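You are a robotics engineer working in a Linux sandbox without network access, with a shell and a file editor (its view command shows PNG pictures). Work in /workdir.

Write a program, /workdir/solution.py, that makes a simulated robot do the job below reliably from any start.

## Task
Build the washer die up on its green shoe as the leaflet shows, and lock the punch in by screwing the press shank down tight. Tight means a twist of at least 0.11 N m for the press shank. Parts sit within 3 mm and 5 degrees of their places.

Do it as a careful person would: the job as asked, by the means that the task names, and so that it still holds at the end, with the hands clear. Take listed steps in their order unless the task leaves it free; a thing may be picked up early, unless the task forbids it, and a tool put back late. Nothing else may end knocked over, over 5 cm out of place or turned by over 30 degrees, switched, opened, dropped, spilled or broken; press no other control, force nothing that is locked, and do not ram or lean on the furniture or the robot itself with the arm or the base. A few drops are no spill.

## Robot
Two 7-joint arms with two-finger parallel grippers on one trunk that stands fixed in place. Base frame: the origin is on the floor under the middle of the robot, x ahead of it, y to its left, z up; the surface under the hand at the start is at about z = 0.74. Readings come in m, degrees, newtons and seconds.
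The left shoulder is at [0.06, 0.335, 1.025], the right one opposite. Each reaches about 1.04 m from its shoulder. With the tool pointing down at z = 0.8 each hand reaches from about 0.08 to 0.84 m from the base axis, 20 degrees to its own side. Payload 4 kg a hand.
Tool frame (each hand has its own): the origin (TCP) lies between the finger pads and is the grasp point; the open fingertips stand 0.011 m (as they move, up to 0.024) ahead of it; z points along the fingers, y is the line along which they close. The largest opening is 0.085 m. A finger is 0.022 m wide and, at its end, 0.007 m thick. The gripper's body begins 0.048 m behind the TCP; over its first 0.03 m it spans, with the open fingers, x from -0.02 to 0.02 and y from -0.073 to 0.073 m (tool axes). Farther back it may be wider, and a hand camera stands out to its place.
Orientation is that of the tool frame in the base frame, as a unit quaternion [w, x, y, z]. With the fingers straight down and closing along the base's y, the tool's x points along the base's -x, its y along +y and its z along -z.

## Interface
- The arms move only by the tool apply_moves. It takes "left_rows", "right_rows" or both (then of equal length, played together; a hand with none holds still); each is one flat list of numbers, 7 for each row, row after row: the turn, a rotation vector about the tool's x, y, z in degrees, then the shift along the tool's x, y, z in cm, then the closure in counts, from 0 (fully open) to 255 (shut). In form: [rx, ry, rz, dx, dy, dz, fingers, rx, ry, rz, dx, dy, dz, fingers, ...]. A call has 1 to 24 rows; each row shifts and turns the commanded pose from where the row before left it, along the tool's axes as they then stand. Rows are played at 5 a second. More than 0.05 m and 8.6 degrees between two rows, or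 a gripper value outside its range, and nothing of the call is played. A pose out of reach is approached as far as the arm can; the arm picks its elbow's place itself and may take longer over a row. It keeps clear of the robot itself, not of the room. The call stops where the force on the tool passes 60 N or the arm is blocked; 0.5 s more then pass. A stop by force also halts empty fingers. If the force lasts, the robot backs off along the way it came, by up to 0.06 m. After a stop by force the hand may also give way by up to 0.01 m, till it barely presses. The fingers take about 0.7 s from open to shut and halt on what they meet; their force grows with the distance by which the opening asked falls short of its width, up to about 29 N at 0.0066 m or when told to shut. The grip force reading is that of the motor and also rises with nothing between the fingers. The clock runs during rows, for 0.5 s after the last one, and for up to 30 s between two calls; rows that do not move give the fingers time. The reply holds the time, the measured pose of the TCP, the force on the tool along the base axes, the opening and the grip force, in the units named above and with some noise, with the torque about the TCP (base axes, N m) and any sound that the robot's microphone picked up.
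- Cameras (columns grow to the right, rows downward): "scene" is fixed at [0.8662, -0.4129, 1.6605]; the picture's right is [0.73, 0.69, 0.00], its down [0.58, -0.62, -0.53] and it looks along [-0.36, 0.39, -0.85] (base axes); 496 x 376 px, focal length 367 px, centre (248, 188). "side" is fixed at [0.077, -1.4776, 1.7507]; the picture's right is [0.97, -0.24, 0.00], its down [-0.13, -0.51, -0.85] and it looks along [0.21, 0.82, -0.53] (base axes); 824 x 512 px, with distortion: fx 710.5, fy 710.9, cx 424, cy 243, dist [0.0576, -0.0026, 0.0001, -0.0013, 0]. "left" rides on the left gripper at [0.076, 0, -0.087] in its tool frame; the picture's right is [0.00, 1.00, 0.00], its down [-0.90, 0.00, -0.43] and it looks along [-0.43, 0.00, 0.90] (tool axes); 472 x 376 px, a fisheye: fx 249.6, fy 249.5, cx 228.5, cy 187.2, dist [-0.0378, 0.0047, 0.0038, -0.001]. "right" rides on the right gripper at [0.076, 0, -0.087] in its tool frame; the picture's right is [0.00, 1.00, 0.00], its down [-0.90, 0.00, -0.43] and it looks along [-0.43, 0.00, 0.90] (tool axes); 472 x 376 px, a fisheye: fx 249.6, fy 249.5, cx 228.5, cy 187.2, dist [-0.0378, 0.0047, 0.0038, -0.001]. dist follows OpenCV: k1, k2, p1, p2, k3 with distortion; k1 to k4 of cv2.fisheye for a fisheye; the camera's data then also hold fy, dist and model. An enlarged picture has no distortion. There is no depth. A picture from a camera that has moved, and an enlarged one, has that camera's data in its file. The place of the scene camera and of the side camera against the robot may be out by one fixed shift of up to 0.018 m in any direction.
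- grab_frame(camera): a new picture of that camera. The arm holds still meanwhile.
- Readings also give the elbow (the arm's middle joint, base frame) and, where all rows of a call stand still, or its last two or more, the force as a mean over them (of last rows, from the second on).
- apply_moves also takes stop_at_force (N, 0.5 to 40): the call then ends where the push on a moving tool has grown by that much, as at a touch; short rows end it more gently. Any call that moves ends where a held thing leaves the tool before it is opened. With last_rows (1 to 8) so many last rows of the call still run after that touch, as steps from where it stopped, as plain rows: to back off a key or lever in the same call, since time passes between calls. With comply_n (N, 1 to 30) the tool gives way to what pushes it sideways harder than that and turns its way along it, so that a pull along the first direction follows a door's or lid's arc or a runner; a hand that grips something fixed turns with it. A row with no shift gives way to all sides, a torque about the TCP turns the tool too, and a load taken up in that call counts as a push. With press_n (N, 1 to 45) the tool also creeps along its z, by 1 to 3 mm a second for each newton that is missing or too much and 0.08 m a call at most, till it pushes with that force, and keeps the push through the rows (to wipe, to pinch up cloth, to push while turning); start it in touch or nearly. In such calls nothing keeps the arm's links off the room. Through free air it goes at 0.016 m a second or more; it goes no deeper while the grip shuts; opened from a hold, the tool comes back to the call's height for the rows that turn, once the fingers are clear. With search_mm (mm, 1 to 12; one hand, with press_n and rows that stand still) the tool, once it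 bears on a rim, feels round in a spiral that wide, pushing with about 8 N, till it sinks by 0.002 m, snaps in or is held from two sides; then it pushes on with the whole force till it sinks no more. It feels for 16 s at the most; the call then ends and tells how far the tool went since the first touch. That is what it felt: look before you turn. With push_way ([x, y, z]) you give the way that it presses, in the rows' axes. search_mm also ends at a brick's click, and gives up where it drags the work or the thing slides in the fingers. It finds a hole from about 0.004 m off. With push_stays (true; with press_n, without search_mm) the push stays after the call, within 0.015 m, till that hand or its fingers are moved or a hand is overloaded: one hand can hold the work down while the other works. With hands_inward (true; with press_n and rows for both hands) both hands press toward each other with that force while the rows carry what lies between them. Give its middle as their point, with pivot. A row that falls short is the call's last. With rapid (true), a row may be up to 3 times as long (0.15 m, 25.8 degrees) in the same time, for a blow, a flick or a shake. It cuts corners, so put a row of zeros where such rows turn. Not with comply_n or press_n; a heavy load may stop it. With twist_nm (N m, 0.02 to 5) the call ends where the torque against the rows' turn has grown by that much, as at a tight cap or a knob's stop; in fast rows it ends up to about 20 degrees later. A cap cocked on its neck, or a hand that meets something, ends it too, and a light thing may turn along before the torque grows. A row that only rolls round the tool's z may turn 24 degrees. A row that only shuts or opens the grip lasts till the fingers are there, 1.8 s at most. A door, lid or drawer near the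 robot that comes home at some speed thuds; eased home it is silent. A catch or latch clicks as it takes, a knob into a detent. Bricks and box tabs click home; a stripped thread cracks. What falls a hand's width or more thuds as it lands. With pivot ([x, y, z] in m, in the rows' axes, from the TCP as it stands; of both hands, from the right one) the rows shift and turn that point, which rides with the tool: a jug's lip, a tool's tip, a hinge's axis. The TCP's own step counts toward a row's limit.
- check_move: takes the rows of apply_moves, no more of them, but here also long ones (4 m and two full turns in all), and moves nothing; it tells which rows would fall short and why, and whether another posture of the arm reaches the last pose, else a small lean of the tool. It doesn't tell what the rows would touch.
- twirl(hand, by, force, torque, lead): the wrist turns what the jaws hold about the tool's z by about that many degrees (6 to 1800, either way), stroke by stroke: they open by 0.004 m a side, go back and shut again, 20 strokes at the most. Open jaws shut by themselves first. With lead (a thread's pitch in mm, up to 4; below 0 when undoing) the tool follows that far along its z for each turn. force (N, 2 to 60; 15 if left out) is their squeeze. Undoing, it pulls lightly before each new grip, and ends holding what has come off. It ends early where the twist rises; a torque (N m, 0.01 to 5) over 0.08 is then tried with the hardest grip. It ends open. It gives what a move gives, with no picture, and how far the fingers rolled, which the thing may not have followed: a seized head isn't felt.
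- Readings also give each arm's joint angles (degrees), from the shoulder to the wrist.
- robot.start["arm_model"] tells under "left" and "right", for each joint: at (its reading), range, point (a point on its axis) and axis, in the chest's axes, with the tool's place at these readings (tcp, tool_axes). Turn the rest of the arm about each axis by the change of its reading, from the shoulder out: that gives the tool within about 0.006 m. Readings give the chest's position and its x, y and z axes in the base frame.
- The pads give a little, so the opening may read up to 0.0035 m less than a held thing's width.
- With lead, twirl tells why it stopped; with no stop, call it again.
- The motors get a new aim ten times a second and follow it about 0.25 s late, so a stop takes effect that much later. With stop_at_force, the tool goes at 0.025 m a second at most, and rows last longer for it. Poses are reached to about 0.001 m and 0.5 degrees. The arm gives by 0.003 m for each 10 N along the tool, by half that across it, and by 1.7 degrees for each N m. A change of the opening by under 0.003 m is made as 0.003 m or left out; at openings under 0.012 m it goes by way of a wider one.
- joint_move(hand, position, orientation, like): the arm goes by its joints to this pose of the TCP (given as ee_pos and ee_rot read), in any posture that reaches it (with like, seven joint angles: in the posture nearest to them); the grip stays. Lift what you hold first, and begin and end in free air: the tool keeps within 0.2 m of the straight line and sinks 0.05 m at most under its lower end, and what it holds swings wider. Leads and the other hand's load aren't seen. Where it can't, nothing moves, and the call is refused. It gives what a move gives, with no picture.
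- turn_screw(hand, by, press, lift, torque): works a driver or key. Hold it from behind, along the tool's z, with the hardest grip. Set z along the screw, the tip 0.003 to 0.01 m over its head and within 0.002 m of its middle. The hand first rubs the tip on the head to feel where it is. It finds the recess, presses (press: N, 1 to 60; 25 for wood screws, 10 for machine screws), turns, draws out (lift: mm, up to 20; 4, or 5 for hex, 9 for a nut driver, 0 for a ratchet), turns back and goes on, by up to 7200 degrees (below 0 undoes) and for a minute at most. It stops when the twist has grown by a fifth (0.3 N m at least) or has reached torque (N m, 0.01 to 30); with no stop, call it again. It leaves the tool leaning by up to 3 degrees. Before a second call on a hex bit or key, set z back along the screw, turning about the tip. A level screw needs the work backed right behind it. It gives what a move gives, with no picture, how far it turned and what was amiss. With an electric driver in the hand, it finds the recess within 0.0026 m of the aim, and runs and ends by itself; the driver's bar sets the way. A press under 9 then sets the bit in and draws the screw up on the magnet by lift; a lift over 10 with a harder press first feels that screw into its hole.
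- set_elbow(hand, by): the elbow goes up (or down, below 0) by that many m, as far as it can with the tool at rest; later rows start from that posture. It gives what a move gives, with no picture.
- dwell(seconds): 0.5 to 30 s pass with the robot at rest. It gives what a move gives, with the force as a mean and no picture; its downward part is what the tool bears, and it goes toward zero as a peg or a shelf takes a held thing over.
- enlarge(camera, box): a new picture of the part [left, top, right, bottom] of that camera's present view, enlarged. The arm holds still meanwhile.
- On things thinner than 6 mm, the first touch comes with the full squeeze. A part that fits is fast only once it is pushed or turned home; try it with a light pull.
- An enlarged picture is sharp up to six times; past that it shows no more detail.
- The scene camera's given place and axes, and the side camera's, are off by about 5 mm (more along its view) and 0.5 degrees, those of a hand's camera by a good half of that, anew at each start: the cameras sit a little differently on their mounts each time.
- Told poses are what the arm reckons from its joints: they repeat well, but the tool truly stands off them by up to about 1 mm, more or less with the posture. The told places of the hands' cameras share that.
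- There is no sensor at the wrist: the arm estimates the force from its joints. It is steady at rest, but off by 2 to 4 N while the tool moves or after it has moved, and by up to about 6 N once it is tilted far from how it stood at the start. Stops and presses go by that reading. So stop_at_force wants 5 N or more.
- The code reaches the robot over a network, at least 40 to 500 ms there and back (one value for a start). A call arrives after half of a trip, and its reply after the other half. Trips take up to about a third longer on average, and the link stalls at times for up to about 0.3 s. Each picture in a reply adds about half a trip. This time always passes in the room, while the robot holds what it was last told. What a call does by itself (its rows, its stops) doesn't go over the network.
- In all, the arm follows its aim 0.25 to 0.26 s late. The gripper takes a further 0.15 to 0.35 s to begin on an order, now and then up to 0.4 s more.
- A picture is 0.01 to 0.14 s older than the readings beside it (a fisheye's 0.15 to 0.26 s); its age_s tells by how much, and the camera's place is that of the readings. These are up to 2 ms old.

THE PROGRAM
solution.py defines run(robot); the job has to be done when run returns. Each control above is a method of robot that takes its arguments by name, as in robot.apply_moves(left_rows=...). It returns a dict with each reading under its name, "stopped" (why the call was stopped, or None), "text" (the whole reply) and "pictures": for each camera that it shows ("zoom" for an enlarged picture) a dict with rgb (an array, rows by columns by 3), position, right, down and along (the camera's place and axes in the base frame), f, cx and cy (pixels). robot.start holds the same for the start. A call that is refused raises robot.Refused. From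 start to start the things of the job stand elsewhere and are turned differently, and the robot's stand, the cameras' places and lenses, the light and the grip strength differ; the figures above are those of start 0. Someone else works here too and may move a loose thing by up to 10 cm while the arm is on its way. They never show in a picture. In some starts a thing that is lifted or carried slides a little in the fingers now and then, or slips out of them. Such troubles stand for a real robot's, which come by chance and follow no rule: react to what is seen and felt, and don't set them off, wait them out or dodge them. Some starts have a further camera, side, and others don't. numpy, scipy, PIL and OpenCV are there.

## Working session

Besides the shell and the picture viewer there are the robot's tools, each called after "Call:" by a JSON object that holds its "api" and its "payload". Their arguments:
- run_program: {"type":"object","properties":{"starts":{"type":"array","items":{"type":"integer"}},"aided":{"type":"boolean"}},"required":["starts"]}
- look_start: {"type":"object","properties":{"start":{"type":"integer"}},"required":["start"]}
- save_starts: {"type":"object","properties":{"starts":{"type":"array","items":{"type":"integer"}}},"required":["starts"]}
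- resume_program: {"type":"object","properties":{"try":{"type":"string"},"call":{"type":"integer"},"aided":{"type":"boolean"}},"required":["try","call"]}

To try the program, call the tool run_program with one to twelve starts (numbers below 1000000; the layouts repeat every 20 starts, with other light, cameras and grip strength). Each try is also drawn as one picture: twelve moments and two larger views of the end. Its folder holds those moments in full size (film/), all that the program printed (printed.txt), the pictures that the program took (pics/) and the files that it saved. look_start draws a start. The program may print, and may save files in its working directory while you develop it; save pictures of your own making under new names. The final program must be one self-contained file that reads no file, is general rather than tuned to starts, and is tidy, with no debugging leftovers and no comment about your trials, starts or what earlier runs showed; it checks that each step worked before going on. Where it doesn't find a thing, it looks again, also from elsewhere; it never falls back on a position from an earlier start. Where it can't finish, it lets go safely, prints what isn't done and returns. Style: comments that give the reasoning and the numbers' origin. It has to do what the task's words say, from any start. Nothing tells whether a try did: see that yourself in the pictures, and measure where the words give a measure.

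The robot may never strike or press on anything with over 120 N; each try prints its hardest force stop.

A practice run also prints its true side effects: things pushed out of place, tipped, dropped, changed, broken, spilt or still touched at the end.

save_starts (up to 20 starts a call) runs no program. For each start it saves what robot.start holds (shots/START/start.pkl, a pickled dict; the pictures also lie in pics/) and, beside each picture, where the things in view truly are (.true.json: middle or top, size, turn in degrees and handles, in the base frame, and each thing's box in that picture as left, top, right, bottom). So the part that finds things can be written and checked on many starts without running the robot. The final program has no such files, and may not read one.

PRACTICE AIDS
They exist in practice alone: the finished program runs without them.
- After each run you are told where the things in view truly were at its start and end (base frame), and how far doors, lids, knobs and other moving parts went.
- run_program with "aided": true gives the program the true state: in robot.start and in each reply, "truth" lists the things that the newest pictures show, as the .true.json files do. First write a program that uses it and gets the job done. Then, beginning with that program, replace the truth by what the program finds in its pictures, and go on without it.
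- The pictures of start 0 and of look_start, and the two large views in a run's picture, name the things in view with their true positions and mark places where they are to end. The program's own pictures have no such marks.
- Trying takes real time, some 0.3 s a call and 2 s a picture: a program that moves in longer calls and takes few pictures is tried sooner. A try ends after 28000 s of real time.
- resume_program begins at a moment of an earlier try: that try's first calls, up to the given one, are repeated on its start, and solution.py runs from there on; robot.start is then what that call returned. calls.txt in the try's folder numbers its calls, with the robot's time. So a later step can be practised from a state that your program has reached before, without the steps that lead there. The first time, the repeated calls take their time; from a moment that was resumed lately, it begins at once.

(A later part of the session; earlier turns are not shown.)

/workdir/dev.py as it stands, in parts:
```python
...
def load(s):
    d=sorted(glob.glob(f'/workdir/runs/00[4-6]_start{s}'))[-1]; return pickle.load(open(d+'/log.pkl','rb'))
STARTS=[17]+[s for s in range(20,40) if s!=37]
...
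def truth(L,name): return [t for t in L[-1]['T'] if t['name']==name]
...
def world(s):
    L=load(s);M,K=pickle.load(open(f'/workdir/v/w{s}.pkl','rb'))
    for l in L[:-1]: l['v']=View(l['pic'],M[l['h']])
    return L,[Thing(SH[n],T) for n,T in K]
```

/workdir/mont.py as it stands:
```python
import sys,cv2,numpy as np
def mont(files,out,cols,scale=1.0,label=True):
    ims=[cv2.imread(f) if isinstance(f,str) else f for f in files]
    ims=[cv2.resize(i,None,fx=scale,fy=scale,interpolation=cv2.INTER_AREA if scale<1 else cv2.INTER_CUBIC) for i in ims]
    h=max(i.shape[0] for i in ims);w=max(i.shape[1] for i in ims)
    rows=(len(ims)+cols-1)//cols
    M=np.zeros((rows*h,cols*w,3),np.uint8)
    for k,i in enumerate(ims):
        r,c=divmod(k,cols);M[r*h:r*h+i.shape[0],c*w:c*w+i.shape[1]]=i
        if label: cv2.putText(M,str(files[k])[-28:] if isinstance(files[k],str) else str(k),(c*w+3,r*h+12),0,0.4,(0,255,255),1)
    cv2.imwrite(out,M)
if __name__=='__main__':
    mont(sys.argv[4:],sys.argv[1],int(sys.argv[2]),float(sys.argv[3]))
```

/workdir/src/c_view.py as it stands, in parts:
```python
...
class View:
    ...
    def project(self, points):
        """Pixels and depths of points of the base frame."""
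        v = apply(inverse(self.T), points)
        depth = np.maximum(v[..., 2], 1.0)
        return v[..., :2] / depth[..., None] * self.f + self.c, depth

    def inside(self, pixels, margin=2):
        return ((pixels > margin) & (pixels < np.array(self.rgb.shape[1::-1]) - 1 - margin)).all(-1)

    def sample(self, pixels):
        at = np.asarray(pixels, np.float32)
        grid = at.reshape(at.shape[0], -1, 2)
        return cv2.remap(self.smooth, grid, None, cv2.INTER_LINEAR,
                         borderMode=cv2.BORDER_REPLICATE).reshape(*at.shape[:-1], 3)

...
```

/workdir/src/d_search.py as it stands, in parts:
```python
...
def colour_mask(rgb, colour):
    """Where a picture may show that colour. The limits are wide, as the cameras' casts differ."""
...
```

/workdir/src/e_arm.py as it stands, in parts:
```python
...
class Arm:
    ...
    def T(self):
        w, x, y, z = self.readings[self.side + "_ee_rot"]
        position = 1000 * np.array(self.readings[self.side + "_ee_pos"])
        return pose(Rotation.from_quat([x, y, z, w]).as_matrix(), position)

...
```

```bash
cd /workdir && cat src/e_arm.py dev.py build.py t6.py t7.py
```

```text
# ---------------------------------------------------------------- the arms

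DOWN = np.diag([-1.0, 1.0, -1.0])       # fingers down, hand camera on the robot's side
UPPER_ARM, FOREARM, HAND = 420.8, 314.4, 309.5      # from arm_model: shoulder, elbow, wrist, TCP
OPEN = 85.0


def facing(yaw=0.0, pitch=0.0):
    """Fingers down, then pitched about the closing line (above 0 raises the camera), then yawed."""
    return turn(EZ, yaw) @ DOWN @ turn(EY, pitch)


def yaw_and_lean(R):
    """Splits a tool's orientation into a yaw and a lean (a rotation vector) from fingers down."""
    upright = swing(R[:, 2], -EZ) @ R
    return yaw_of(upright @ DOWN), Rotation.from_matrix(upright.T @ R).as_rotvec()


class Arm:
    """One arm with its gripper and its camera. Both arms share one dict of readings."""

    def __init__(self, robot, side, readings):
        self.robot, self.side, self.readings = robot, side, readings
        self.sign = 1 if side == "left" else -1
        self.shoulder = 1000 * np.add(readings["chest position"], readings["arm_model"][side]["point"][1])
        self.closure = 0
        self.mount = np.zeros(6)
        self.lens = robot.start["pictures"][side]
        self.camera = inverse(self.T) @ View(self.lens, self.mount).told
        self.aim = self.T       # the commanded pose, from which rows count

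    def call(self, control, **arguments):
        reply = getattr(self.robot, control)(**arguments)
        self.readings.update(reply)
        return reply

    @property
    def T(self):
        w, x, y, z = self.readings[self.side + "_ee_rot"]
        position = 1000 * np.array(self.readings[self.side + "_ee_pos"])
        return pose(Rotation.from_quat([x, y, z, w]).as_matrix(), position)

    @property
    def gap(self):
        return 1000 * self.readings[self.side + "_finger_gap"]

    @property
    def force(self):
        return np.array(self.readings[self.side + "_contact_force"])

    @property
    def joints(self):
        return self.readings[self.side + "_joint angles"]

    def posture(self, T):
        """Roughly, with the elbow up: the wrist's distance from the shoulder, its bend and its roll."""
        wrist = T[:3, 3] - HAND * T[:3, 2] - self.shoulder
        far = np.linalg.norm(wrist)
        along = (far ** 2 + UPPER_ARM ** 2 - FOREARM ** 2) / (2 * far)
        way = wrist / far
        up = unit(EZ + [0, 0.8 * self.sign, 0])     # the arm holds its elbow up and outward
        elbow = along * way + np.sqrt(max(UPPER_ARM ** 2 - along ** 2, 0)) * unit(up - (up @ way) * way)
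        forearm = unit(wrist - elbow) @ T[:3, :3]
        return far, angle(forearm, EZ), np.degrees(np.arctan2(-forearm[1], forearm[0]))

    def route(self, stations, stride=40.0, sweep=8.0):
        """Poses from the present one through the stations, at most stride mm and sweep degrees apart.

        The hand yaws the long way round where the short one would pass the wrist's end stop.
        """
        poses, roll = [self.aim], self.sign * self.joints[6]
        for B in stations:
            A = poses[-1]
            (yaw_a, lean_a), (yaw_b, lean_b) = yaw_and_lean(A[:3, :3]), yaw_and_lean(B[:3, :3])

            def at(t, by):
                lean = Rotation.from_rotvec(lean_a + t * (lean_b - lean_a)).as_matrix()
                return pose(facing(yaw_a + t * by) @ lean, A[:3, 3] + t * (B[:3, 3] - A[:3, 3]))

            by = (yaw_b - yaw_a + 180) % 360 - 180
            rolls = np.unwrap([roll] + [self.posture(at(t, by))[2] for t in np.linspace(0, 1, 7)], period=360)
            roll = rolls[-1]
            # The joint ends at 175 degrees; the arm wins some 25 more by swinging its elbow.
            if abs(roll) > 200 and abs(roll - rolls[1]) > 5:
                by, roll = by + 360 * np.sign(roll), roll - 360 * np.sign(roll)
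            degrees = np.hypot(by, np.degrees(np.linalg.norm(lean_b - lean_a)))
            n = int(max(1, np.ceil(np.linalg.norm(B[:3, 3] - A[:3, 3]) / stride), np.ceil(degrees / sweep)))
            poses += [at((k + 1) / n, by) for k in range(n)]
        return poses

    def rows(self, poses):
        steps = [inverse(A) @ B for A, B in zip(poses, poses[1:])]
        return [float(x) for S in steps
                for x in (*Rotation.from_matrix(S[:3, :3]).as_rotvec(degrees=True), *S[:3, 3] / 10, self.closure)]

    def play(self, poses, **options):
        """Moves through poses (the first is the present one); gives the reason if that was cut short."""
        for k in range(0, len(poses) - 1, 24):
            leg = poses[k:k + 25]
            reply = self.call("apply_moves", **{self.side + "_rows": self.rows(leg)}, **options)
            miss = inverse(leg[-1]) @ self.T
            short = np.linalg.norm(miss[:3, 3]) > 5 or Rotation.from_matrix(miss[:3, :3]).magnitude() > np.radians(3)
            self.aim = self.T if reply["stopped"] or short or "press_n" in options else leg[-1]
            if reply["stopped"] or short:
                return reply["stopped"] or "the arm fell short"

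    def go(self, *stations, stride=40.0, **options):
        return self.play(self.route(stations, stride), **options)

    def can_reach(self, *stations):
        rows = self.rows(self.route(stations, 400.0, 60.0))
        return "every row is in reach" in self.robot.check_move(**{self.side + "_rows": rows})["text"]

    def rest(self, seconds=0.6):
        self.call("dwell", seconds=seconds)

    def set_gap(self, gap):
        # Measured: the gap falls by 0.334 mm a count.
        self.closure = int(np.clip(round((OPEN - gap) / 0.334), 0, 255))
        self.play([self.aim] * 2)

    def look(self, points, margin=0.0):
        """An enlarged picture of the part of the camera's view that holds the points."""
        v = apply(inverse(self.T @ self.camera), points)
        theta = np.arccos(unit(v)[:, 2])
        f, centre = self.lens["f"], [self.lens["cx"], self.lens["cy"]]
        pixels = unit(v[:, :2]) * (f * theta * (1 + self.lens["dist"][0] * theta ** 2))[:, None] + centre
        size = np.array(self.lens["rgb"].shape[1::-1])
        # A box under 80 pixels shows no more detail; one over 240 is too wide for a flat picture.
        half = np.clip(np.ptp(pixels, axis=0).max() / 2 + margin * f / np.linalg.norm(v, axis=1).mean(), 40, 120)
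        middle = np.clip((pixels.min(0) + pixels.max(0)) / 2, half, size - half)
        box = [int(x) for x in np.r_[middle - half, middle + half]]
        return View(self.robot.enlarge(camera=self.side, box=box)["pictures"]["zoom"], self.mount)
import pickle,glob,numpy as np,cv2,time,sys
from mont import mont
for f in sorted(glob.glob('/workdir/src/[a-y]_*.py')): exec(compile(open(f).read(),f,'exec'),globals())
np.set_printoptions(precision=2,suppress=True,linewidth=170)
def load(s):
    d=sorted(glob.glob(f'/workdir/runs/00[4-6]_start{s}'))[-1]; return pickle.load(open(d+'/log.pkl','rb'))
STARTS=[17]+[s for s in range(20,40) if s!=37]
def draw(view,things,scale=2,others=(),txt='',crop=None):
    im=cv2.resize(view.rgb[...,::-1].copy(),None,fx=scale,fy=scale,interpolation=cv2.INTER_CUBIC)
    for t in things:
        p,_=view.outline(t.shape,t.T,others)
        if len(p):
          for u in view.project(p)[0]: cv2.circle(im,tuple(int(x) for x in np.round(((u+.5)*scale-.5)*16)),12,(0,255,0),-1,cv2.LINE_AA,4)
    if crop is not None:
        u=view.project(things[0].points())[0]*scale; a=np.maximum(u.min(0)-crop,0).astype(int); b=(u.max(0)+crop).astype(int); im=im[a[1]:b[1],a[0]:b[0]].copy()
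    cv2.putText(im,txt,(3,16),0,.55,(0,255,255),1)
    return im
def fitdims(build,d0,sets,iters=4,reach=0.8,verbose=True,ms=None):
    """sets: list of [T,views,sigma]; alternates pose fits and a joint step of dims + poses"""
    d=dict(d0);keys=list(d)
    for it in range(iters):
        S=build(**d);H=np.eye(len(keys))*1e-1;g=np.zeros(len(keys))
        Ss=[build(**{**d,k:d[k]+1e-4}) for k in keys]
        for st in sets:
            st[0]=fit(S,st[0],st[1],st[2],reaches=(2.5,1.5,reach),mount_sigma=ms).T
            Js=[];es=[];ws=[]
            for v in st[1]:
                eye=apply(inverse(st[0]),v.T[:3,3]); p,t=S.outline(eye); P=apply(st[0],p);ok=v.shows(P)
                if ok.sum()<6: continue
                n,off,cl,dep=v.find_edges(P,t@st[0][:3,:3].T,reach); u=v.project(P)[0];px=dep/v.f
                cols=[]
                for S2 in Ss:
                    p2,_=S2.outline(eye)
                    cols.append(((v.project(apply(st[0],p2))[0]-u)*n).sum(1)/1e-4*px if len(p2)==len(p) and np.abs(p2-p).max()<.01 else np.zeros(len(p)))
                for k in range(6):
                    e=np.zeros(6);e[k]=1e-4
                    cols.append(((v.project(apply(nudged(st[0],e),p))[0]-u)*n).sum(1)/1e-4*px)
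                if ms is not None:
                  for k in range(6):
                    v.mount[k]+=1e-5;cols.append(((v.project(P)[0]-u)*n).sum(1)/1e-5*px);v.mount[k]-=1e-5
                Js.append(np.array(cols).T[ok]);es.append((off*px)[ok]);ws.append((cl/(1+(off*px/(reach/2))**2)**2/(0.09+px**2))[ok])
            if not Js: continue
            J=np.vstack(Js);e=np.concatenate(es);w=np.concatenate(ws);n=len(keys)
            A=J.T@(J*w[:,None]);b=J.T@(w*e);pr=(np.array(st[2])*[1,1,1,.0175,.0175,.0175])**-2.
            if ms is not None:
                pm=(np.array(ms)*[1,1,1,.0175,.0175,.0175])**-2.;pr=np.r_[pr,pm];b[-6:]-=pm*st[1][0].mount
            A[n:,n:]+=np.diag(pr)
            K=A[:n,n:]@np.linalg.inv(A[n:,n:]);H+=A[:n,:n]-K@A[n:,:n];g+=b[:n]-K@b[n:]
        s=np.linalg.solve(H,g)
        for k,x in zip(keys,s): d[k]+=x
    if verbose: print({k:round(float(x),2) for k,x in d.items()})
    return d
def shoe0():
    L,W,H,s,rp,rh,cp,ch=72,42,26,46,15.25,8.1,1.25,1.3
    rims=[(0,0,H,rp+cp,H),(0,0,H-cp,rp,H)]+[r for x in(-s,s) for r in ((x,0,H,rh+ch,H),(x,0,H-ch,rh,H))]
    return Shape('shoe',boxes=[(-L,L,-W,W,0,H),(-95.7,95.7,-29.7,29.7,0,10)],rims=rims)
def calib0(V,zs=10):
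    S=shoe0();v=V[0];im=v.smooth;mask=((im[...,1]>1.15*im[...,0])&(im[...,1]>.95*im[...,2])).astype(np.uint8)
    n,lab,st,c=cv2.connectedComponentsWithStats(mask);k=1+np.argmax(st[1:,4])
    r=v.T[:3,:3]@np.r_[(c[k]-v.c)/v.f,1];p=v.T[:3,3]+r*(760-v.T[2,3])/r[2]
    T=fit(S,pose(turn(EZ,90),[p[0],p[1],740]),V[:1],[10,10,.1,.01,.01,5],reaches=(8,5,3,2)).T
    return fit(S,T,V,[10,10,zs,.01,.01,5],reaches=(6,4,3,2,1.4,1,.7,.5),mount_sigma=[2,2,3.5,.3,.3,.3])
def rect(v,o,ex,ey,w,h,ppm=6,grid=10):
    xs=(np.arange(int(w*ppm))/ppm-w/2);ys=(np.arange(int(h*ppm))/ppm-h/2)
    P=o+xs[None,:,None]*np.array(ex)+ys[:,None,None]*np.array(ey)
    u=v.project(P)[0].astype(np.float32)
    im=cv2.remap(v.rgb[...,::-1].copy(),u,None,cv2.INTER_CUBIC); ov=im.copy()
    for k in range(-40,41):
        x=int(round((k*grid+w/2)*ppm));y=int(round((k*grid+h/2)*ppm))
        cv2.line(ov,(x,0),(x,9999),(255,255,0),1);cv2.line(ov,(0,y),(9999,y),(255,255,0),1)
        cv2.putText(im,str(k*grid),(x+2,10),0,.35,(0,255,255));cv2.putText(im,str(k*grid),(0,y-2),0,.35,(0,255,255))
    return cv2.addWeighted(im,.8,ov,.2,0)
def data(s):
    L=load(s);C=pickle.load(open('/workdir/cal.pkl','rb'))[s]
    for l in L[:-1]: l['v']=View(l['pic'],C[l['h']][0].copy())
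    return L,C
def truth(L,name): return [t for t in L[-1]['T'] if t['name']==name]
SH={v.name:v for v in list(globals().values()) if isinstance(v,Shape)}
def world(s):
    L=load(s);M,K=pickle.load(open(f'/workdir/v/w{s}.pkl','rb'))
    for l in L[:-1]: l['v']=View(l['pic'],M[l['h']])
    return L,[Thing(SH[n],T) for n,T in K]
import sys,glob
parts=[open(f).read().rstrip('\n') for f in sorted(glob.glob('/workdir/src/[a-y]_*.py'))]
for extra in sys.argv[1:]: parts.append(open(extra).read().rstrip('\n'))
open('/workdir/solution.py','w').write('\n\n\n'.join(parts)+'\n')
from dev import *
AREA=(200,880,-600,600)
def tr(L,n): return [np.array(t['centre'])*1000 for t in truth(L,n)]
FLAT=[5,5,1,.01,.01,4]
import os
W={}
for s in map(int,sys.argv[1:]) if len(sys.argv)>1 else STARTS:
    L=load(s);M={h:np.zeros(6) for h in('left','right')}
    for l in L[:-1]: l['v']=View(l['pic'],M[l['h']])
    V=[l['v'] for l in L if l['tag']=='survey'];known=[];out=f'{s}:'
    for S,fl,g in((SHOE,0,4),(PLATE,23,3),(STRIPPER,23,3),(PLATE_HOLDER,0,6),(PILLAR_HOLDER,0,6),(LEAFLET,0,5)):
        t1=time.time();area=AREA
        rests=resting(S,[0],1.6*g,[fl])
        if S is LEAFLET: rests=[pose(turn(EZ,y)@turn(EX,-LEAFLET_LEAN),[0,0,740]) for y in np.arange(-130,-50,2)];area=(520,950,-300,600)
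        hs=search(S,rests,area,V,g,known,keep=6,apart=8)
        fs=[fit(S,h.T,V,FLAT,known,reaches=(6,4,3,2)) for h in hs]
        if not fs: out+=f' {S.name} NONE';continue
        k=int(np.argmax([f.score for f in fs]));f=fit(S,fs[k].T,V,FLAT,known,reaches=(6,4,3,2));known.append(f)
        if S is SHOE:
            for h in M: 
                c=calibrate(f,[l['v'] for l in L if l['tag']=='shoe' and l['h']==h]);out+=f' {c.T[:3,3]} {c.score:.2f}'
            known[-1]=c
        T=tr(L,{'leaflet':'washer die leaflet'}.get(S.name,S.name))
        c=f.centre if S is not LEAFLET else f.T[:3,3]+96.5*unit(f.T[:3,1]*[1,1,0])
        e=np.linalg.norm((c-T[0])[:2]) if T else -1
        out+=f' | {S.name[:3]+S.name[-3:]} e{e:.0f} k{k} {hs[0].score:.2f} f{f.score:.2f} {time.time()-t1:.0f}s'
    print(out,flush=True)
    pickle.dump((M,[(t.shape.name,t.T) for t in known]),open(f'v/w{s}.pkl','wb'))
from dev import *
AREA=(200,880,-600,600)
for s in map(int,sys.argv[1:]) if len(sys.argv)>1 else STARTS:
    L,K=world(s);V=[l['v'] for l in L if l['tag']=='survey'];out=f'{s}:'
    sup=K[:5]
    for S,tilts,fl,n in((PILLAR,[0],[-30,0],2),(SPRING,[0,90],[0],2),(SHANK,[0,103,180],[0],1),(RING,[0,90],[0],1),(PUNCH,[0,87,180],[0],1)):
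        t1=time.time()
        hs=search(S,resting(S,tilts,5,fl),AREA,V,3,K,sup,keep=4,apart=25)
        T=[np.array(t['centre'])*1000 for t in truth(L,S.name)]
        out+=f' | {S.name[-6:]}'
        for h in hs:
            e=min(np.linalg.norm(h.centre-t) for t in T)
            out+=f' {h.score:.2f}'+(f'[{e:.0f}]' if e<30 else '')
        out+=f' {time.time()-t1:.0f}s'
        K=K+[h for h in hs if min(np.linalg.norm(h.centre-t) for t in T)<10]
    print(out,flush=True)
```

```bash
cd /workdir && cat exp.py exp_phys4.py explib.py mont.py t8.py showlog.py; ls runs shots | head -120; cat shots/0/pics/000_scene.true.json 2>/dev/null | head -c 2500
```

```text
import pickle
np.set_printoptions(precision=1,suppress=True,linewidth=170)
LOG=[]
def tip(gap): return 24.2-(57.15-np.sqrt(57.15**2-(gap/2-5.2)**2))
def shot(a,p,r,tag):
    v=a.look([p],r); t=a.robot.enlarge(camera='scene',box=[150,120,330,290]).get('truth') if tag.endswith('!') else None
    LOG.append(dict(tag=tag,h=a.side,pic=dict(rgb=v.rgb,position=v.told[:3,3]/1000,right=v.told[:3,0],down=v.told[:3,1],along=v.told[:3,2],f=v.f,cx=v.c[0]+.5,cy=v.c[1]+.5),T=a.T,gap=a.gap))
    pickle.dump(LOG,open('log.pkl','wb'))
    if t: print('   truth',[(x['name'],x['centre'],x['tilt'],x['foot_top_z']) for x in t if np.hypot(x['centre'][0]-.525,x['centre'][1]+.05)<.06])
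def st(a,tag,s=None): print(tag,'p',a.T[:3,3],'F',a.force,'tq',a.readings[a.side+'_ft_torque'],'gap %.1f'%a.gap,a.readings[a.side+'_grasp_force'],s,flush=True)

def job(a,name,src,w,hold,yaw,dst,yaw2,top,depth,leave=True):
    print('==',name)
    h=hold+tip(w)
    G=pose(facing(yaw),np.add(src,[0,0,h]))
    a.set_gap(w+16);a.go(shifted(a.aim,[0,0,max(0,930-a.T[2,3])]),pose(G[:3,:3],[*src[:2],930]),shifted(G,[0,0,50]))
    for k in range(3):
        s=a.go(G,stride=10);a.rest();st(a,'down',s)
        a.set_gap(0);a.rest();st(a,'grip');shot(a,np.add(src,[0,0,hold]),45 if 'plate' not in name else 80,name+' held')
        s=a.go(shifted(G,[0,0,35]),stride=5);st(a,'lift',s)
        if not s: break
        a.set_gap(w+16)
    s=a.go(pose(G[:3,:3],[*src[:2],875+h]),pose(facing(yaw2),[*dst,875+h]));st(a,'carried',s)
    D=pose(facing(yaw2),[*dst,top+h+5]);a.go(D);a.rest();st(a,'above');shot(a,[*dst,top+5],45 if 'plate' not in name else 80,name+' above')
    s=a.go(pose(D[:3,:3],[*dst,top-depth+h]),stride=1.5,stop_at_force=8);st(a,'  foot %.1f'%(a.T[2,3]-h),s)
    if not leave: return
    a.set_gap(w+10);a.rest();st(a,'open');a.go(shifted(a.aim,[0,0,40]),stride=10);a.go(shifted(a.aim,[0,0,max(0,930-a.T[2,3])]));a.rest();shot(a,[525,-50,790],85,name+' done!')


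def brief(r): return [l for l in r['text'].split('\n') if not l.startswith(('left','chest','right_e','right_j'))]
def run(robot):
    st0=pickle.load(open('/workdir/shots/0/start.pkl','rb'))
    rd=dict(st0); robot.start=st0
    L,R=Arm(robot,'left',rd),Arm(robot,'right',rd)
    L.rest();L.aim=L.T;R.aim=R.T
    def tr():
        t=robot.enlarge(camera='scene',box=[60,40,330,290])['truth'];print([(x['centre'],x['yaw'],x['tilt'],x['foot_top_z']) for x in t if 'shank' in x['name'] or 'punch' in x['name']])


    R.closure=255
    for tq in (0.15,0.2,0.3,0.5,0.8):
        r=R.call('twirl',hand='right',by=720,force=20,torque=tq,lead=1.5);print(tq,brief(r),R.T[:3,3],R.joints);tr()
    R.aim=R.T;R.set_gap(0)
    for tq in (0.2,0.3,0.5,0.8,1.2):
        y=yaw_of(R.T)
        r=R.call('apply_moves',right_rows=[0,0,2,0,0,0,255]*15,twist_nm=tq);R.aim=R.T;print(tq,yaw_of(R.T)-y,brief(r));tr()
        R.set_gap(45);R.set_gap(0)
import pickle
np.set_printoptions(precision=1,suppress=True,linewidth=170)
LOG=[]
def tip(gap): return 24.2-(57.15-np.sqrt(57.15**2-(gap/2-5.2)**2))
def shot(a,p,r,tag):
    v=a.look([p],r); t=a.robot.enlarge(camera='scene',box=[150,120,330,290]).get('truth') if tag.endswith('!') else None
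    LOG.append(dict(tag=tag,h=a.side,pic=dict(rgb=v.rgb,position=v.told[:3,3]/1000,right=v.told[:3,0],down=v.told[:3,1],along=v.told[:3,2],f=v.f,cx=v.c[0]+.5,cy=v.c[1]+.5),T=a.T,gap=a.gap))
    pickle.dump(LOG,open('log.pkl','wb'))
    if t: print('   truth',[(x['name'],x['centre'],x['tilt'],x['foot_top_z']) for x in t if np.hypot(x['centre'][0]-.525,x['centre'][1]+.05)<.06])
def st(a,tag,s=None): print(tag,'p',a.T[:3,3],'F',a.force,'tq',a.readings[a.side+'_ft_torque'],'gap %.1f'%a.gap,a.readings[a.side+'_grasp_force'],s,flush=True)

def job(a,name,src,w,hold,yaw,dst,yaw2,top,depth,leave=True):
    print('==',name)
    h=hold+tip(w)
    G=pose(facing(yaw),np.add(src,[0,0,h]))
    a.set_gap(w+16);a.go(shifted(a.aim,[0,0,max(0,930-a.T[2,3])]),pose(G[:3,:3],[*src[:2],930]),shifted(G,[0,0,50]))
    for k in range(3):
        s=a.go(G,stride=10);a.rest();st(a,'down',s)
        a.set_gap(0);a.rest();st(a,'grip');shot(a,np.add(src,[0,0,hold]),45 if 'plate' not in name else 80,name+' held')
        s=a.go(shifted(G,[0,0,35]),stride=5);st(a,'lift',s)
        if not s: break
        a.set_gap(w+16)
    s=a.go(pose(G[:3,:3],[*src[:2],875+h]),pose(facing(yaw2),[*dst,875+h]));st(a,'carried',s)
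    D=pose(facing(yaw2),[*dst,top+h+5]);a.go(D);a.rest();st(a,'above');shot(a,[*dst,top+5],45 if 'plate' not in name else 80,name+' above')
    s=a.go(pose(D[:3,:3],[*dst,top-depth+h]),stride=1.5,stop_at_force=8);st(a,'  foot %.1f'%(a.T[2,3]-h),s)
    if not leave: return
    a.set_gap(w+10);a.rest();st(a,'open');a.go(shifted(a.aim,[0,0,40]),stride=10);a.go(shifted(a.aim,[0,0,max(0,930-a.T[2,3])]));a.rest();shot(a,[525,-50,790],85,name+' done!')


def brief(r): return [l for l in r['text'].split('\n') if not l.startswith(('left','chest','right_e','right_j'))]
def run(robot):
    st0=pickle.load(open('/workdir/shots/0/start.pkl','rb'))
    rd=dict(st0); robot.start=st0
    L,R=Arm(robot,'left',rd),Arm(robot,'right',rd)
    L.rest();L.aim=L.T;R.aim=R.T
    def tr():
        t=robot.enlarge(camera='scene',box=[60,40,330,290])['truth'];print([(x['centre'],x['yaw'],x['tilt'],x['foot_top_z']) for x in t if 'shank' in x['name'] or 'punch' in x['name']])
    job(R,'punch',[685,-264,740],18,60,0,[527,-48],-90,841,64,False)
    r=R.call('apply_moves',right_rows=[0,0,0,0,0,0,255]*3,press_n=10,search_mm=6);print(brief(r));R.aim=R.T;st(R,'searched');tr()
    s=R.go(shifted(R.aim,[0,0,866-R.T[2,3]]),stride=1.5,stop_at_force=8);st(R,'on',s)
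    R.set_gap(30);R.go(shifted(R.aim,[0,0,80]));tr()
    V=[]
    for dy in (-70,70):
        R.go(pose(facing(),[590,-416+dy,930]));R.rest();V.append(R.look([[595,-416,758]],50))
    hs=search(SHANK,resting(SHANK,[103],3),(585,605,-426,-406),V,2,apart=0)
    f=max((fit(SHANK,h.T,V,[5,5,5,8,8,8]) for h in hs),key=lambda t:t.score)
    a=f.axis; flat=unit(a*[1,1,0]); P=apply(f.T,[0,0,16])
    yaw=np.degrees(np.arctan2(flat[1],flat[0]))
    Rm=facing(yaw,58); G=pose(Rm,P-10*Rm[:,2])
    R.set_gap(60);R.go(shifted(G,[0,0,120]),shifted(G,-60*Rm[:,2]));R.go(G,stride=8);R.rest();st(R,'down');R.set_gap(0);st(R,'grip');print(R.joints,R.posture(R.T))
    grasp=inverse(R.T)@f.T
    R.go(shifted(G,[0,0,80]),stride=10)
    Q=np.array([600,-400,740.])
    best=min((pose(turn(EZ,y),Q)@inverse(grasp) for y in range(0,360,10)),key=lambda T:abs(R.posture(T)[1]-70)+.2*abs(R.posture(T)[2])+.2*abs(R.posture(T)[0]-550));print(best,R.posture(best))
    R.go(shifted(best,[0,0,80]));R.go(shifted(best,[0,0,8]),stride=10);s=R.go(shifted(best,[0,0,-4]),stride=1,stop_at_force=6);st(R,'set',s);print(R.joints)
    R.set_gap(60);R.rest();R.go(shifted(R.aim,-50*best[:3,2]),stride=8);R.go(pose(facing(),[600,-400,930]));R.rest();print(R.joints)
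    r=R.call('joint_move',hand='right',position=[.55,-.35,1.0],orientation=[0,1,0,0],like=[0,35,-50,80,25,80,0]);R.aim=R.T;print(brief(r),R.joints)
    R.go(pose(facing(180),[600,-400,900]));R.rest()
    V=[R.look([Q],50)];f=fit(SHANK,pose(p=Q),V,[5,5,.5,.1,.1,.1]);tr();print(f.T[:3,3])
    t=[x for x in robot.enlarge(camera='right',box=[100,0,360,260])['truth'] if 'shank' in x['name']][0]
    job(R,'shank',np.array(t['centre'])*1000-[0,0,25],36,14,180,[525.5,-50.5],0,851,25,False);print(R.joints);tr()
import numpy as np, cv2, pickle, os, time
from scipy.spatial.transform import Rotation as Rot
def q2R(q): return Rot.from_quat([q[1],q[2],q[3],q[0]]).as_matrix()
def Rz(a): return Rot.from_euler('z',a,degrees=True).as_matrix()
DOWN=np.diag([-1.,1,-1])
def ori(yaw=0,pitch=0): return Rz(yaw)@DOWN@Rot.from_euler('y',pitch,degrees=True).as_matrix()
class B:
    def __init__(s,robot):
        s.r=robot; s.st=dict(robot.start); s.grip={'left':0,'right':0}; s.log=[]
        s.fe={h:robot.start['pictures'][h] for h in ('left','right')} if 'left' in robot.start.get('pictures',{}) else None
    def upd(s,r):
        s.st.update({k:v for k,v in r.items() if k!='pictures'}); return r
    def pose(s,h): return np.array(s.st[h+'_ee_pos']),q2R(s.st[h+'_ee_rot'])
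    def rows(s,h,p,R,step=0.04,ang=8,g=None):
        p0,R0=s.pose(h); R=R0 if R is None else R
        rv=Rot.from_matrix(R0.T@R).as_rotvec(degrees=True)
        n=int(max(1,np.ceil(np.linalg.norm(p-p0)/step),np.ceil(np.linalg.norm(rv)/ang)))
        out=[];Rc=R0
        for i in range(n):
            out.append(list(rv/n)+list(Rc.T@(p-p0)/n*100)+[s.grip[h] if g is None else g])
            Rc=Rc@Rot.from_rotvec(rv/n,degrees=True).as_matrix()
        return out
    def move(s,h,p,R=None,step=0.04,ang=8,**kw):
        rows=s.rows(h,np.array(p,float),R,step,ang)
        for i in range(0,len(rows),24):
            r=s.upd(s.r.apply_moves(**{h+'_rows':[float(x) for row in rows[i:i+24] for x in row]},**kw))
            if r['stopped']: print('STOP',r['stopped']);break
        return r
    def fingers(s,h,g,n=1):
        s.grip[h]=g
        return s.upd(s.r.apply_moves(**{h+'_rows':[0,0,0,0,0,0,g]*n}))
    def cam(s,h):
        p,R=s.pose(h)
        A=np.array([[0,1,0],[-0.9028,0,-0.43],[-0.43,0,0.9028]])
        return p+R@np.array([0.076,0,-0.087]),A@R.T
    def zoom(s,h,pt,rad,tag=''):
        c,A=s.cam(h); v=A@(np.array(pt)-c); d=np.linalg.norm(v)
        th=np.arccos(v[2]/d); u=v[:2]/np.linalg.norm(v[:2])*th*(1-0.0378*th*th)*249.6+[228.5,187.2]
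        w=rad/d*249.6
        box=[max(0,u[0]-w),max(0,u[1]-w),min(472,u[0]+w),min(376,u[1]+w)]
        r=s.r.enlarge(camera=h,box=[int(round(x)) for x in box])
        z=r['pictures']['zoom']
        s.log.append(dict(tag=tag,h=h,pic=z,pose=s.pose(h),truth=r.get('truth'),gap=s.st[h+'_finger_gap'],box=box))
        return z
    def view(s,h,pt,dist,yaw=0,pitch=0,off=8):
        """camera looks at pt from dist; off degrees above its axis"""
        R=ori(yaw,pitch); a=np.radians(25.47-off)
        p=np.array(pt)-R@(np.array([0.076,0,-0.087])+dist*np.array([-np.sin(a),0,np.cos(a)]))
        s.move(h,p,R); 
    def save(s,name='log.pkl'): pickle.dump(s.log,open(name,'wb'))
    def true(s,name): return [t for t in s.r.start['truth'] if t['name']==name]
import sys,cv2,numpy as np
def mont(files,out,cols,scale=1.0,label=True):
    ims=[cv2.imread(f) if isinstance(f,str) else f for f in files]
    ims=[cv2.resize(i,None,fx=scale,fy=scale,interpolation=cv2.INTER_AREA if scale<1 else cv2.INTER_CUBIC) for i in ims]
    h=max(i.shape[0] for i in ims);w=max(i.shape[1] for i in ims)
    rows=(len(ims)+cols-1)//cols
    M=np.zeros((rows*h,cols*w,3),np.uint8)
    for k,i in enumerate(ims):
        r,c=divmod(k,cols);M[r*h:r*h+i.shape[0],c*w:c*w+i.shape[1]]=i
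        if label: cv2.putText(M,str(files[k])[-28:] if isinstance(files[k],str) else str(k),(c*w+3,r*h+12),0,0.4,(0,255,255),1)
    cv2.imwrite(out,M)
if __name__=='__main__':
    mont(sys.argv[4:],sys.argv[1],int(sys.argv[2]),float(sys.argv[3]))
from dev import *
AREA=(200,880,-600,600)
ims=[]
for s,S,tilts in((23,SHANK,[0,103,180]),(31,SHANK,[0,103,180]),(25,SHANK,[0,103,180]),(36,RING,[0,90]),(17,RING,[0,90]),(34,RING,[0,90])):
    L,K=world(s);V=[l['v'] for l in L if l['tag']=='survey']
    hs=search(S,resting(S,tilts,5),AREA,V,3,K,K[:5],keep=5,apart=25)
    t=np.array(truth(L,S.name)[0]['centre'])*1000
    hs+=search(S,resting(S,tilts,5),around(t,4),V,3,K,K[:5],keep=1,apart=25) or hs[:1]
    for h in hs:
        f=fit(S,h.T,V,[4,4,3,8,8,8],K,reaches=(2.5,2,1.5))
        v=min(V,key=lambda v:np.abs(v.project(h.centre)[0]-236).max())
        im=draw(v,[f],3,crop=45);im=cv2.resize(im,(210,210));cv2.putText(im,f'{h.centre[:2].round()} {h.score:.2f} {f.score:.2f}',(2,14),0,.42,(0,255,255));ims.append(im)
mont(ims,'v/a.png',6,1,False)
import sys,pickle,cv2
from mont import mont
ims=[]
for d in sys.argv[4].split(','):
    L=pickle.load(open(d+'/log.pkl','rb'))
    for i,l in enumerate(L):
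        if 'pic' in l and any(t in l['tag'] for t in sys.argv[5].split(',')):
            im=l['pic']['rgb'][...,::-1].copy(); cv2.putText(im,f"{d[-7:]} {i} {l['tag']}",(3,14),0,.5,(0,255,255)); ims.append(im)
mont(ims,sys.argv[1],int(sys.argv[2]),float(sys.argv[3]),False)
runs:
002_start16
003_start0
004_start14
004_start17
005_start20
005_start21
005_start22
005_start23
005_start24
005_start25
005_start26
005_start27
005_start28
005_start29
006_start30
006_start31
006_start32
006_start33
006_start34
006_start35
006_start36
006_start38
006_start39
007_start0
008_start0
009_start0
010_start0
011_start0
012_start0
013_start20
014_start20
015_start20
016_start20

shots:
0
1
10
11
12
13
14
15
16
17
18
19
2
3
4
5
6
7
8
9
{"time_s": 0.0, "things": [{"name": "guide pillar", "centre": [0.662, 0.232, 0.801], "size": [0.016, 0.016, 0.102], "yaw": -123.0, "tilt": 0, "foot_top_z": [0.75, 0.852], "box": [345, 150, 357, 170]}, {"name": "die spring", "centre": [0.603, -0.044, 0.756], "size": [0.03, 0.03, 0.032], "yaw": 11.0, "tilt": 0, "foot_top_z": [0.74, 0.772], "box": [264, 213, 275, 228]}, {"name": "guide pillar", "centre": [0.614, 0.158, 0.801], "size": [0.016, 0.016, 0.102], "yaw": -123.0, "tilt": 0, "foot_top_z": [0.75, 0.852], "box": [316, 156, 326, 176]}, {"name": "die spring", "centre": [0.657, 0.063, 0.756], "size": [0.03, 0.03, 0.032], "yaw": -88.0, "tilt": 0, "foot_top_z": [0.74, 0.772], "box": [303, 200, 315, 215]}, {"name": "die ring", "centre": [0.392, 0.186, 0.75], "size": [0.03, 0.03, 0.02], "yaw": 41.0, "tilt": 0, "foot_top_z": [0.74, 0.76], "box": [262, 128, 272, 139]}, {"name": "stripper plate", "centre": [0.423, -0.229, 0.768], "size": [0.128, 0.04, 0.01], "yaw": -100.0, "tilt": 0, "foot_top_z": [0.763, 0.773], "box": [148, 205, 197, 242]}, {"name": "punch plate",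 "centre": [0.494, -0.241, 0.774], "size": [0.132, 0.044, 0.022], "yaw": -100.0, "tilt": 0, "foot_top_z": [0.763, 0.785], "box": [160, 222, 213, 264]}, {"name": "piercing punch", "centre": [0.685, -0.264, 0.774], "size": [0.018, 0.018, 0.069], "yaw": -111.0, "tilt": 0, "foot_top_z": [0.74, 0.809], "box": [230, 292, 238, 306]}, {"name": "press shank", "centre": [0.595, -0.416, 0.758], "size": [0.036, 0.036, 0.05], "yaw": -109.0, "tilt": 103, "foot_top_z": [0.734, 0.781], "box": [149, 311, 174, 334]}, {"name": "plate holder", "centre": [0.494, -0.241, 0.762], "size": [0.148, 0.208, 0.044], "yaw": -100.0, "tilt": 0, "foot_top_z": [0.74, 0.784], "box": [144, 203, 234, 295]}, {"name": "pillar holder", "centre": [0.583, 0.231, 0.76], "size": [0.132, 0.184, 0.04], "yaw": -123.0, "tilt": 0, "foot_top_z": [0.74, 0.78], "box": [294, 131, 358, 189]}]}
```

View /workdir/start0/pics/000_scene.png

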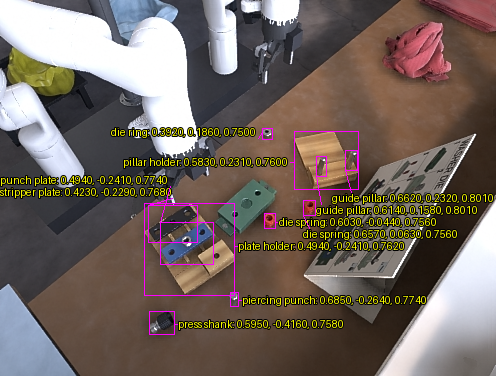

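```bash
cd /workdir && cat > t9.py <<'E'
from dev import *
for s in STARTS:
    L,K=world(s);T=L[-1]['T']
    sh=K[0].T[:2,3]
    out=f'{s%20:2d} shoe{sh.round().astype(int)}'
    for n,k in(('die ring','R'),('die spring','S'),('piercing punch','P'),('press shank','K'),('pillar holder','HL'),('plate holder','HR')):
        for t in truth(L,n):
            c=(np.array(t['centre'])*1000).round().astype(int)
            out+=f' {k}({c[0]},{c[1]}'+(f',z{c[2]},t{t["tilt"]}' if (t['tilt'] not in(0,103) or t['foot_top_z'][0]>.742) else '')+(f',y{t["yaw"]:.0f}' if k[0]=='H' else '')+')'
    print(out.replace('[ ','[').replace('  ',' '))
E
OMP_NUM_THREADS=1 python3 t9.py; python3 - <<'E'
import pickle
s=pickle.load(open('/workdir/shots/0/start.pkl','rb'))
print(s.keys()); print(s['arm_model']['right'])
E
```

```text
17 shoe[575 100] R(515,441,z756,t38) S(705,117) S(555,-21) P(797,-33) K(735,-157) HL(585,353,y-97) HR(518,-146,y-80)
 0 shoe[526 -50] R(392,186) S(603,-44) S(657,63) P(685,-264) K(595,-416) HL(583,231,y-123) HR(494,-241,y-100)
 1 shoe[576 51] R(599,394) S(396,194) S(445,174) P(660,11) K(727,-240) HL(637,276,y-92) HR(579,-179,y-88)
 2 shoe[575 -100] R(608,42) S(434,199) S(546,167,z770,t0) P(652,-246) K(738,-335) HL(586,169,y-111) HR(503,-329,y-81)
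 3 shoe[425 -50] R(564,277) S(324,-4) S(517,126) P(565,-149) K(523,-266) HL(394,175,y-77) HR(375,-275,y-109)
 4 shoe[524  1] R(343,83) S(686,215) S(644,-26) P(639,-102) K(659,-264,z765,t180) HL(435,176,y-82) HR(522,-238,y-85)
 5 shoe[426  0] R(530,305) S(278,252) S(541,-44) P(599,-249) K(542,-381) HL(491,193,y-98) HR(373,-236,y-84)
 6 shoe[575 50] R(643,400) S(675,75) S(630,-44) P(685,-86) K(688,-356) HL(493,310,y-84) HR(556,-220,y-84)
 7 shoe[424 -1] R(360,-2) S(486,343) S(270,272) P(698,-160) K(462,-354) HL(465,213,y-83) HR(350,-222,y-88)
 8 shoe[475 51] R(424,189) S(390,73) S(359,128) P(498,-89) K(609,-251) HL(424,324,y-76) HR(432,-237,y-55)
 9 shoe[475  0] R(450,178) S(619,15) S(384,-44) P(598,-154) K(631,-270) HL(454,263,y-83) HR(386,-195,y-91)
10 shoe[475  0] R(295,128) S(607,137) S(346,-48) P(578,-45) K(419,-115) HL(439,259,y-105) HR(432,-286,y-62)
11 shoe[426 51] R(261,133) S(476,315,z770,t0) S(485,47) P(599,-252) K(411,-264,z762,t116) HL(473,328,y-66) HR(366,-155,y-101)
12 shoe[474 50] R(571,54) S(334,33) S(308,81) P(525,-49) K(593,-192) HL(540,233,y-97) HR(414,-207,y-68)
13 shoe[423 -51] R(559,167) S(589,87) S(262,44) P(539,-194) K(523,-271) HL(351,174,y-79) HR(399,-306,y-90)
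14 shoe[426 -100] R(478,1,z755,t90) S(533,223) S(263,-135) P(520,-371) K(526,-490) HL(346,119,y-94) HR(386,-357,y-90)
15 shoe[525 -51] R(600,64) S(650,243) S(644,-86) P(750,-235) K(646,-401) HL(486,213,y-95) HR(470,-253,y-112)
16 shoe[525 -50] R(623,183,z764,t0) S(446,-108) S(385,5) P(646,-90) K(585,-207) HL(615,117,y-128) HR(497,-268,y-128)
18 shoe[426 -1] R(261,78) S(559,82) S(504,90) P(489,-129,z748,t87) K(569,-142) HL(457,218,y-120) HR(373,-256,y-120)
19 shoe[526 -50] R(681,131) S(351,5) S(636,-66) P(549,-211) K(648,-375) HL(528,142,y-99) HR(510,-328,y-83)
dict_keys(['stopped', 'text', 'time_s', 'left_ee_pos', 'left_ee_rot', 'left_contact_force', 'left_ft_torque', 'left_finger_gap', 'left_grasp_force', 'left_joint angles', 'left_elbow', 'right_ee_pos', 'right_ee_rot', 'right_contact_force', 'right_ft_torque', 'right_finger_gap', 'right_grasp_force', 'right_joint angles', 'right_elbow', 'chest position', 'chest axes', 'pictures', 'arm_model'])
{'at': [-16.68, 31.78, -54.32, 82.61, 25.92, 78.64, 141.54], 'range': [[-175.0, 175.0], [-126.0, 126.0], [-175.0, 175.0], [2.0, 145.0], [-175.0, 175.0], [-117.0, 117.0], [-175.0, 175.0]], 'point': [[0.06, -0.33, -0.1284], [0.0585, -0.3352, 0.0], [0.1628, -0.3731, 0.1788], [0.2658, -0.4, 0.3604], [0.4225, -0.2679, 0.3224], [0.5037, -0.203, 0.3017], [0.5039, -0.2028, 0.1343]], 'axis': [[0.0, 0.0, 1.0], [0.2871, 0.9579, 0.0], [-0.5045, 0.1512, -0.8501], [-0.494, 0.757, 0.4278], [-0.7671, -0.611, 0.1953], [-0.6232, 0.7821, -0.0009], [-0.0019, -0.0003, 1.0]], 'slides': [False, False, False, False, False, False, False], 'tcp': [0.5041, -0.2028, -0.0078], 'tool_axes': [[-1.0, -0.0016, -0.0019], [-0.0016, 1.0, 0.0003], [0.0019, 0.0003, -1.0]]}
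```

```bash
cd /workdir && cat > t10.py <<'E'
from dev import *
ims=[]
for s in STARTS:
    L,K=world(s);V=[l['v'] for l in L if l['tag']=='survey']
    c=np.array([540,0,740.]);W,H=620,400;k=2
    xs=c[1]-(np.arange(W)-W/2)*k; ys=c[0]-(np.arange(H)-H/2)*k
    P=np.dstack([np.tile(ys[:,None],(1,W)),np.tile(xs,(H,1)),np.full((H,W),740.)])
    out=np.zeros((H,W,3),np.float32);best=np.full((H,W),1e9)
    for v in V:
        u=v.project(P)[0];d=np.abs(u-v.c).max(-1);ok=v.inside(u)&(d<best)
        out[ok]=v.sample(u)[ok];best[ok]=d[ok]
    im=out[...,::-1].astype(np.uint8).copy()
    m=colour_mask(out,'wood')
    im2=im.copy();im2[~m]=(255,0,255)
    cv2.putText(im,str(s),(5,20),0,.7,(0,255,255),2)
    ims+=[im,im2]
mont(ims[:20],'v/a.png',4,.75,False);mont(ims[20:],'v/b.png',4,.75,False)
E
OMP_NUM_THREADS=1 python3 t10.py
```

```text
(no output)
```

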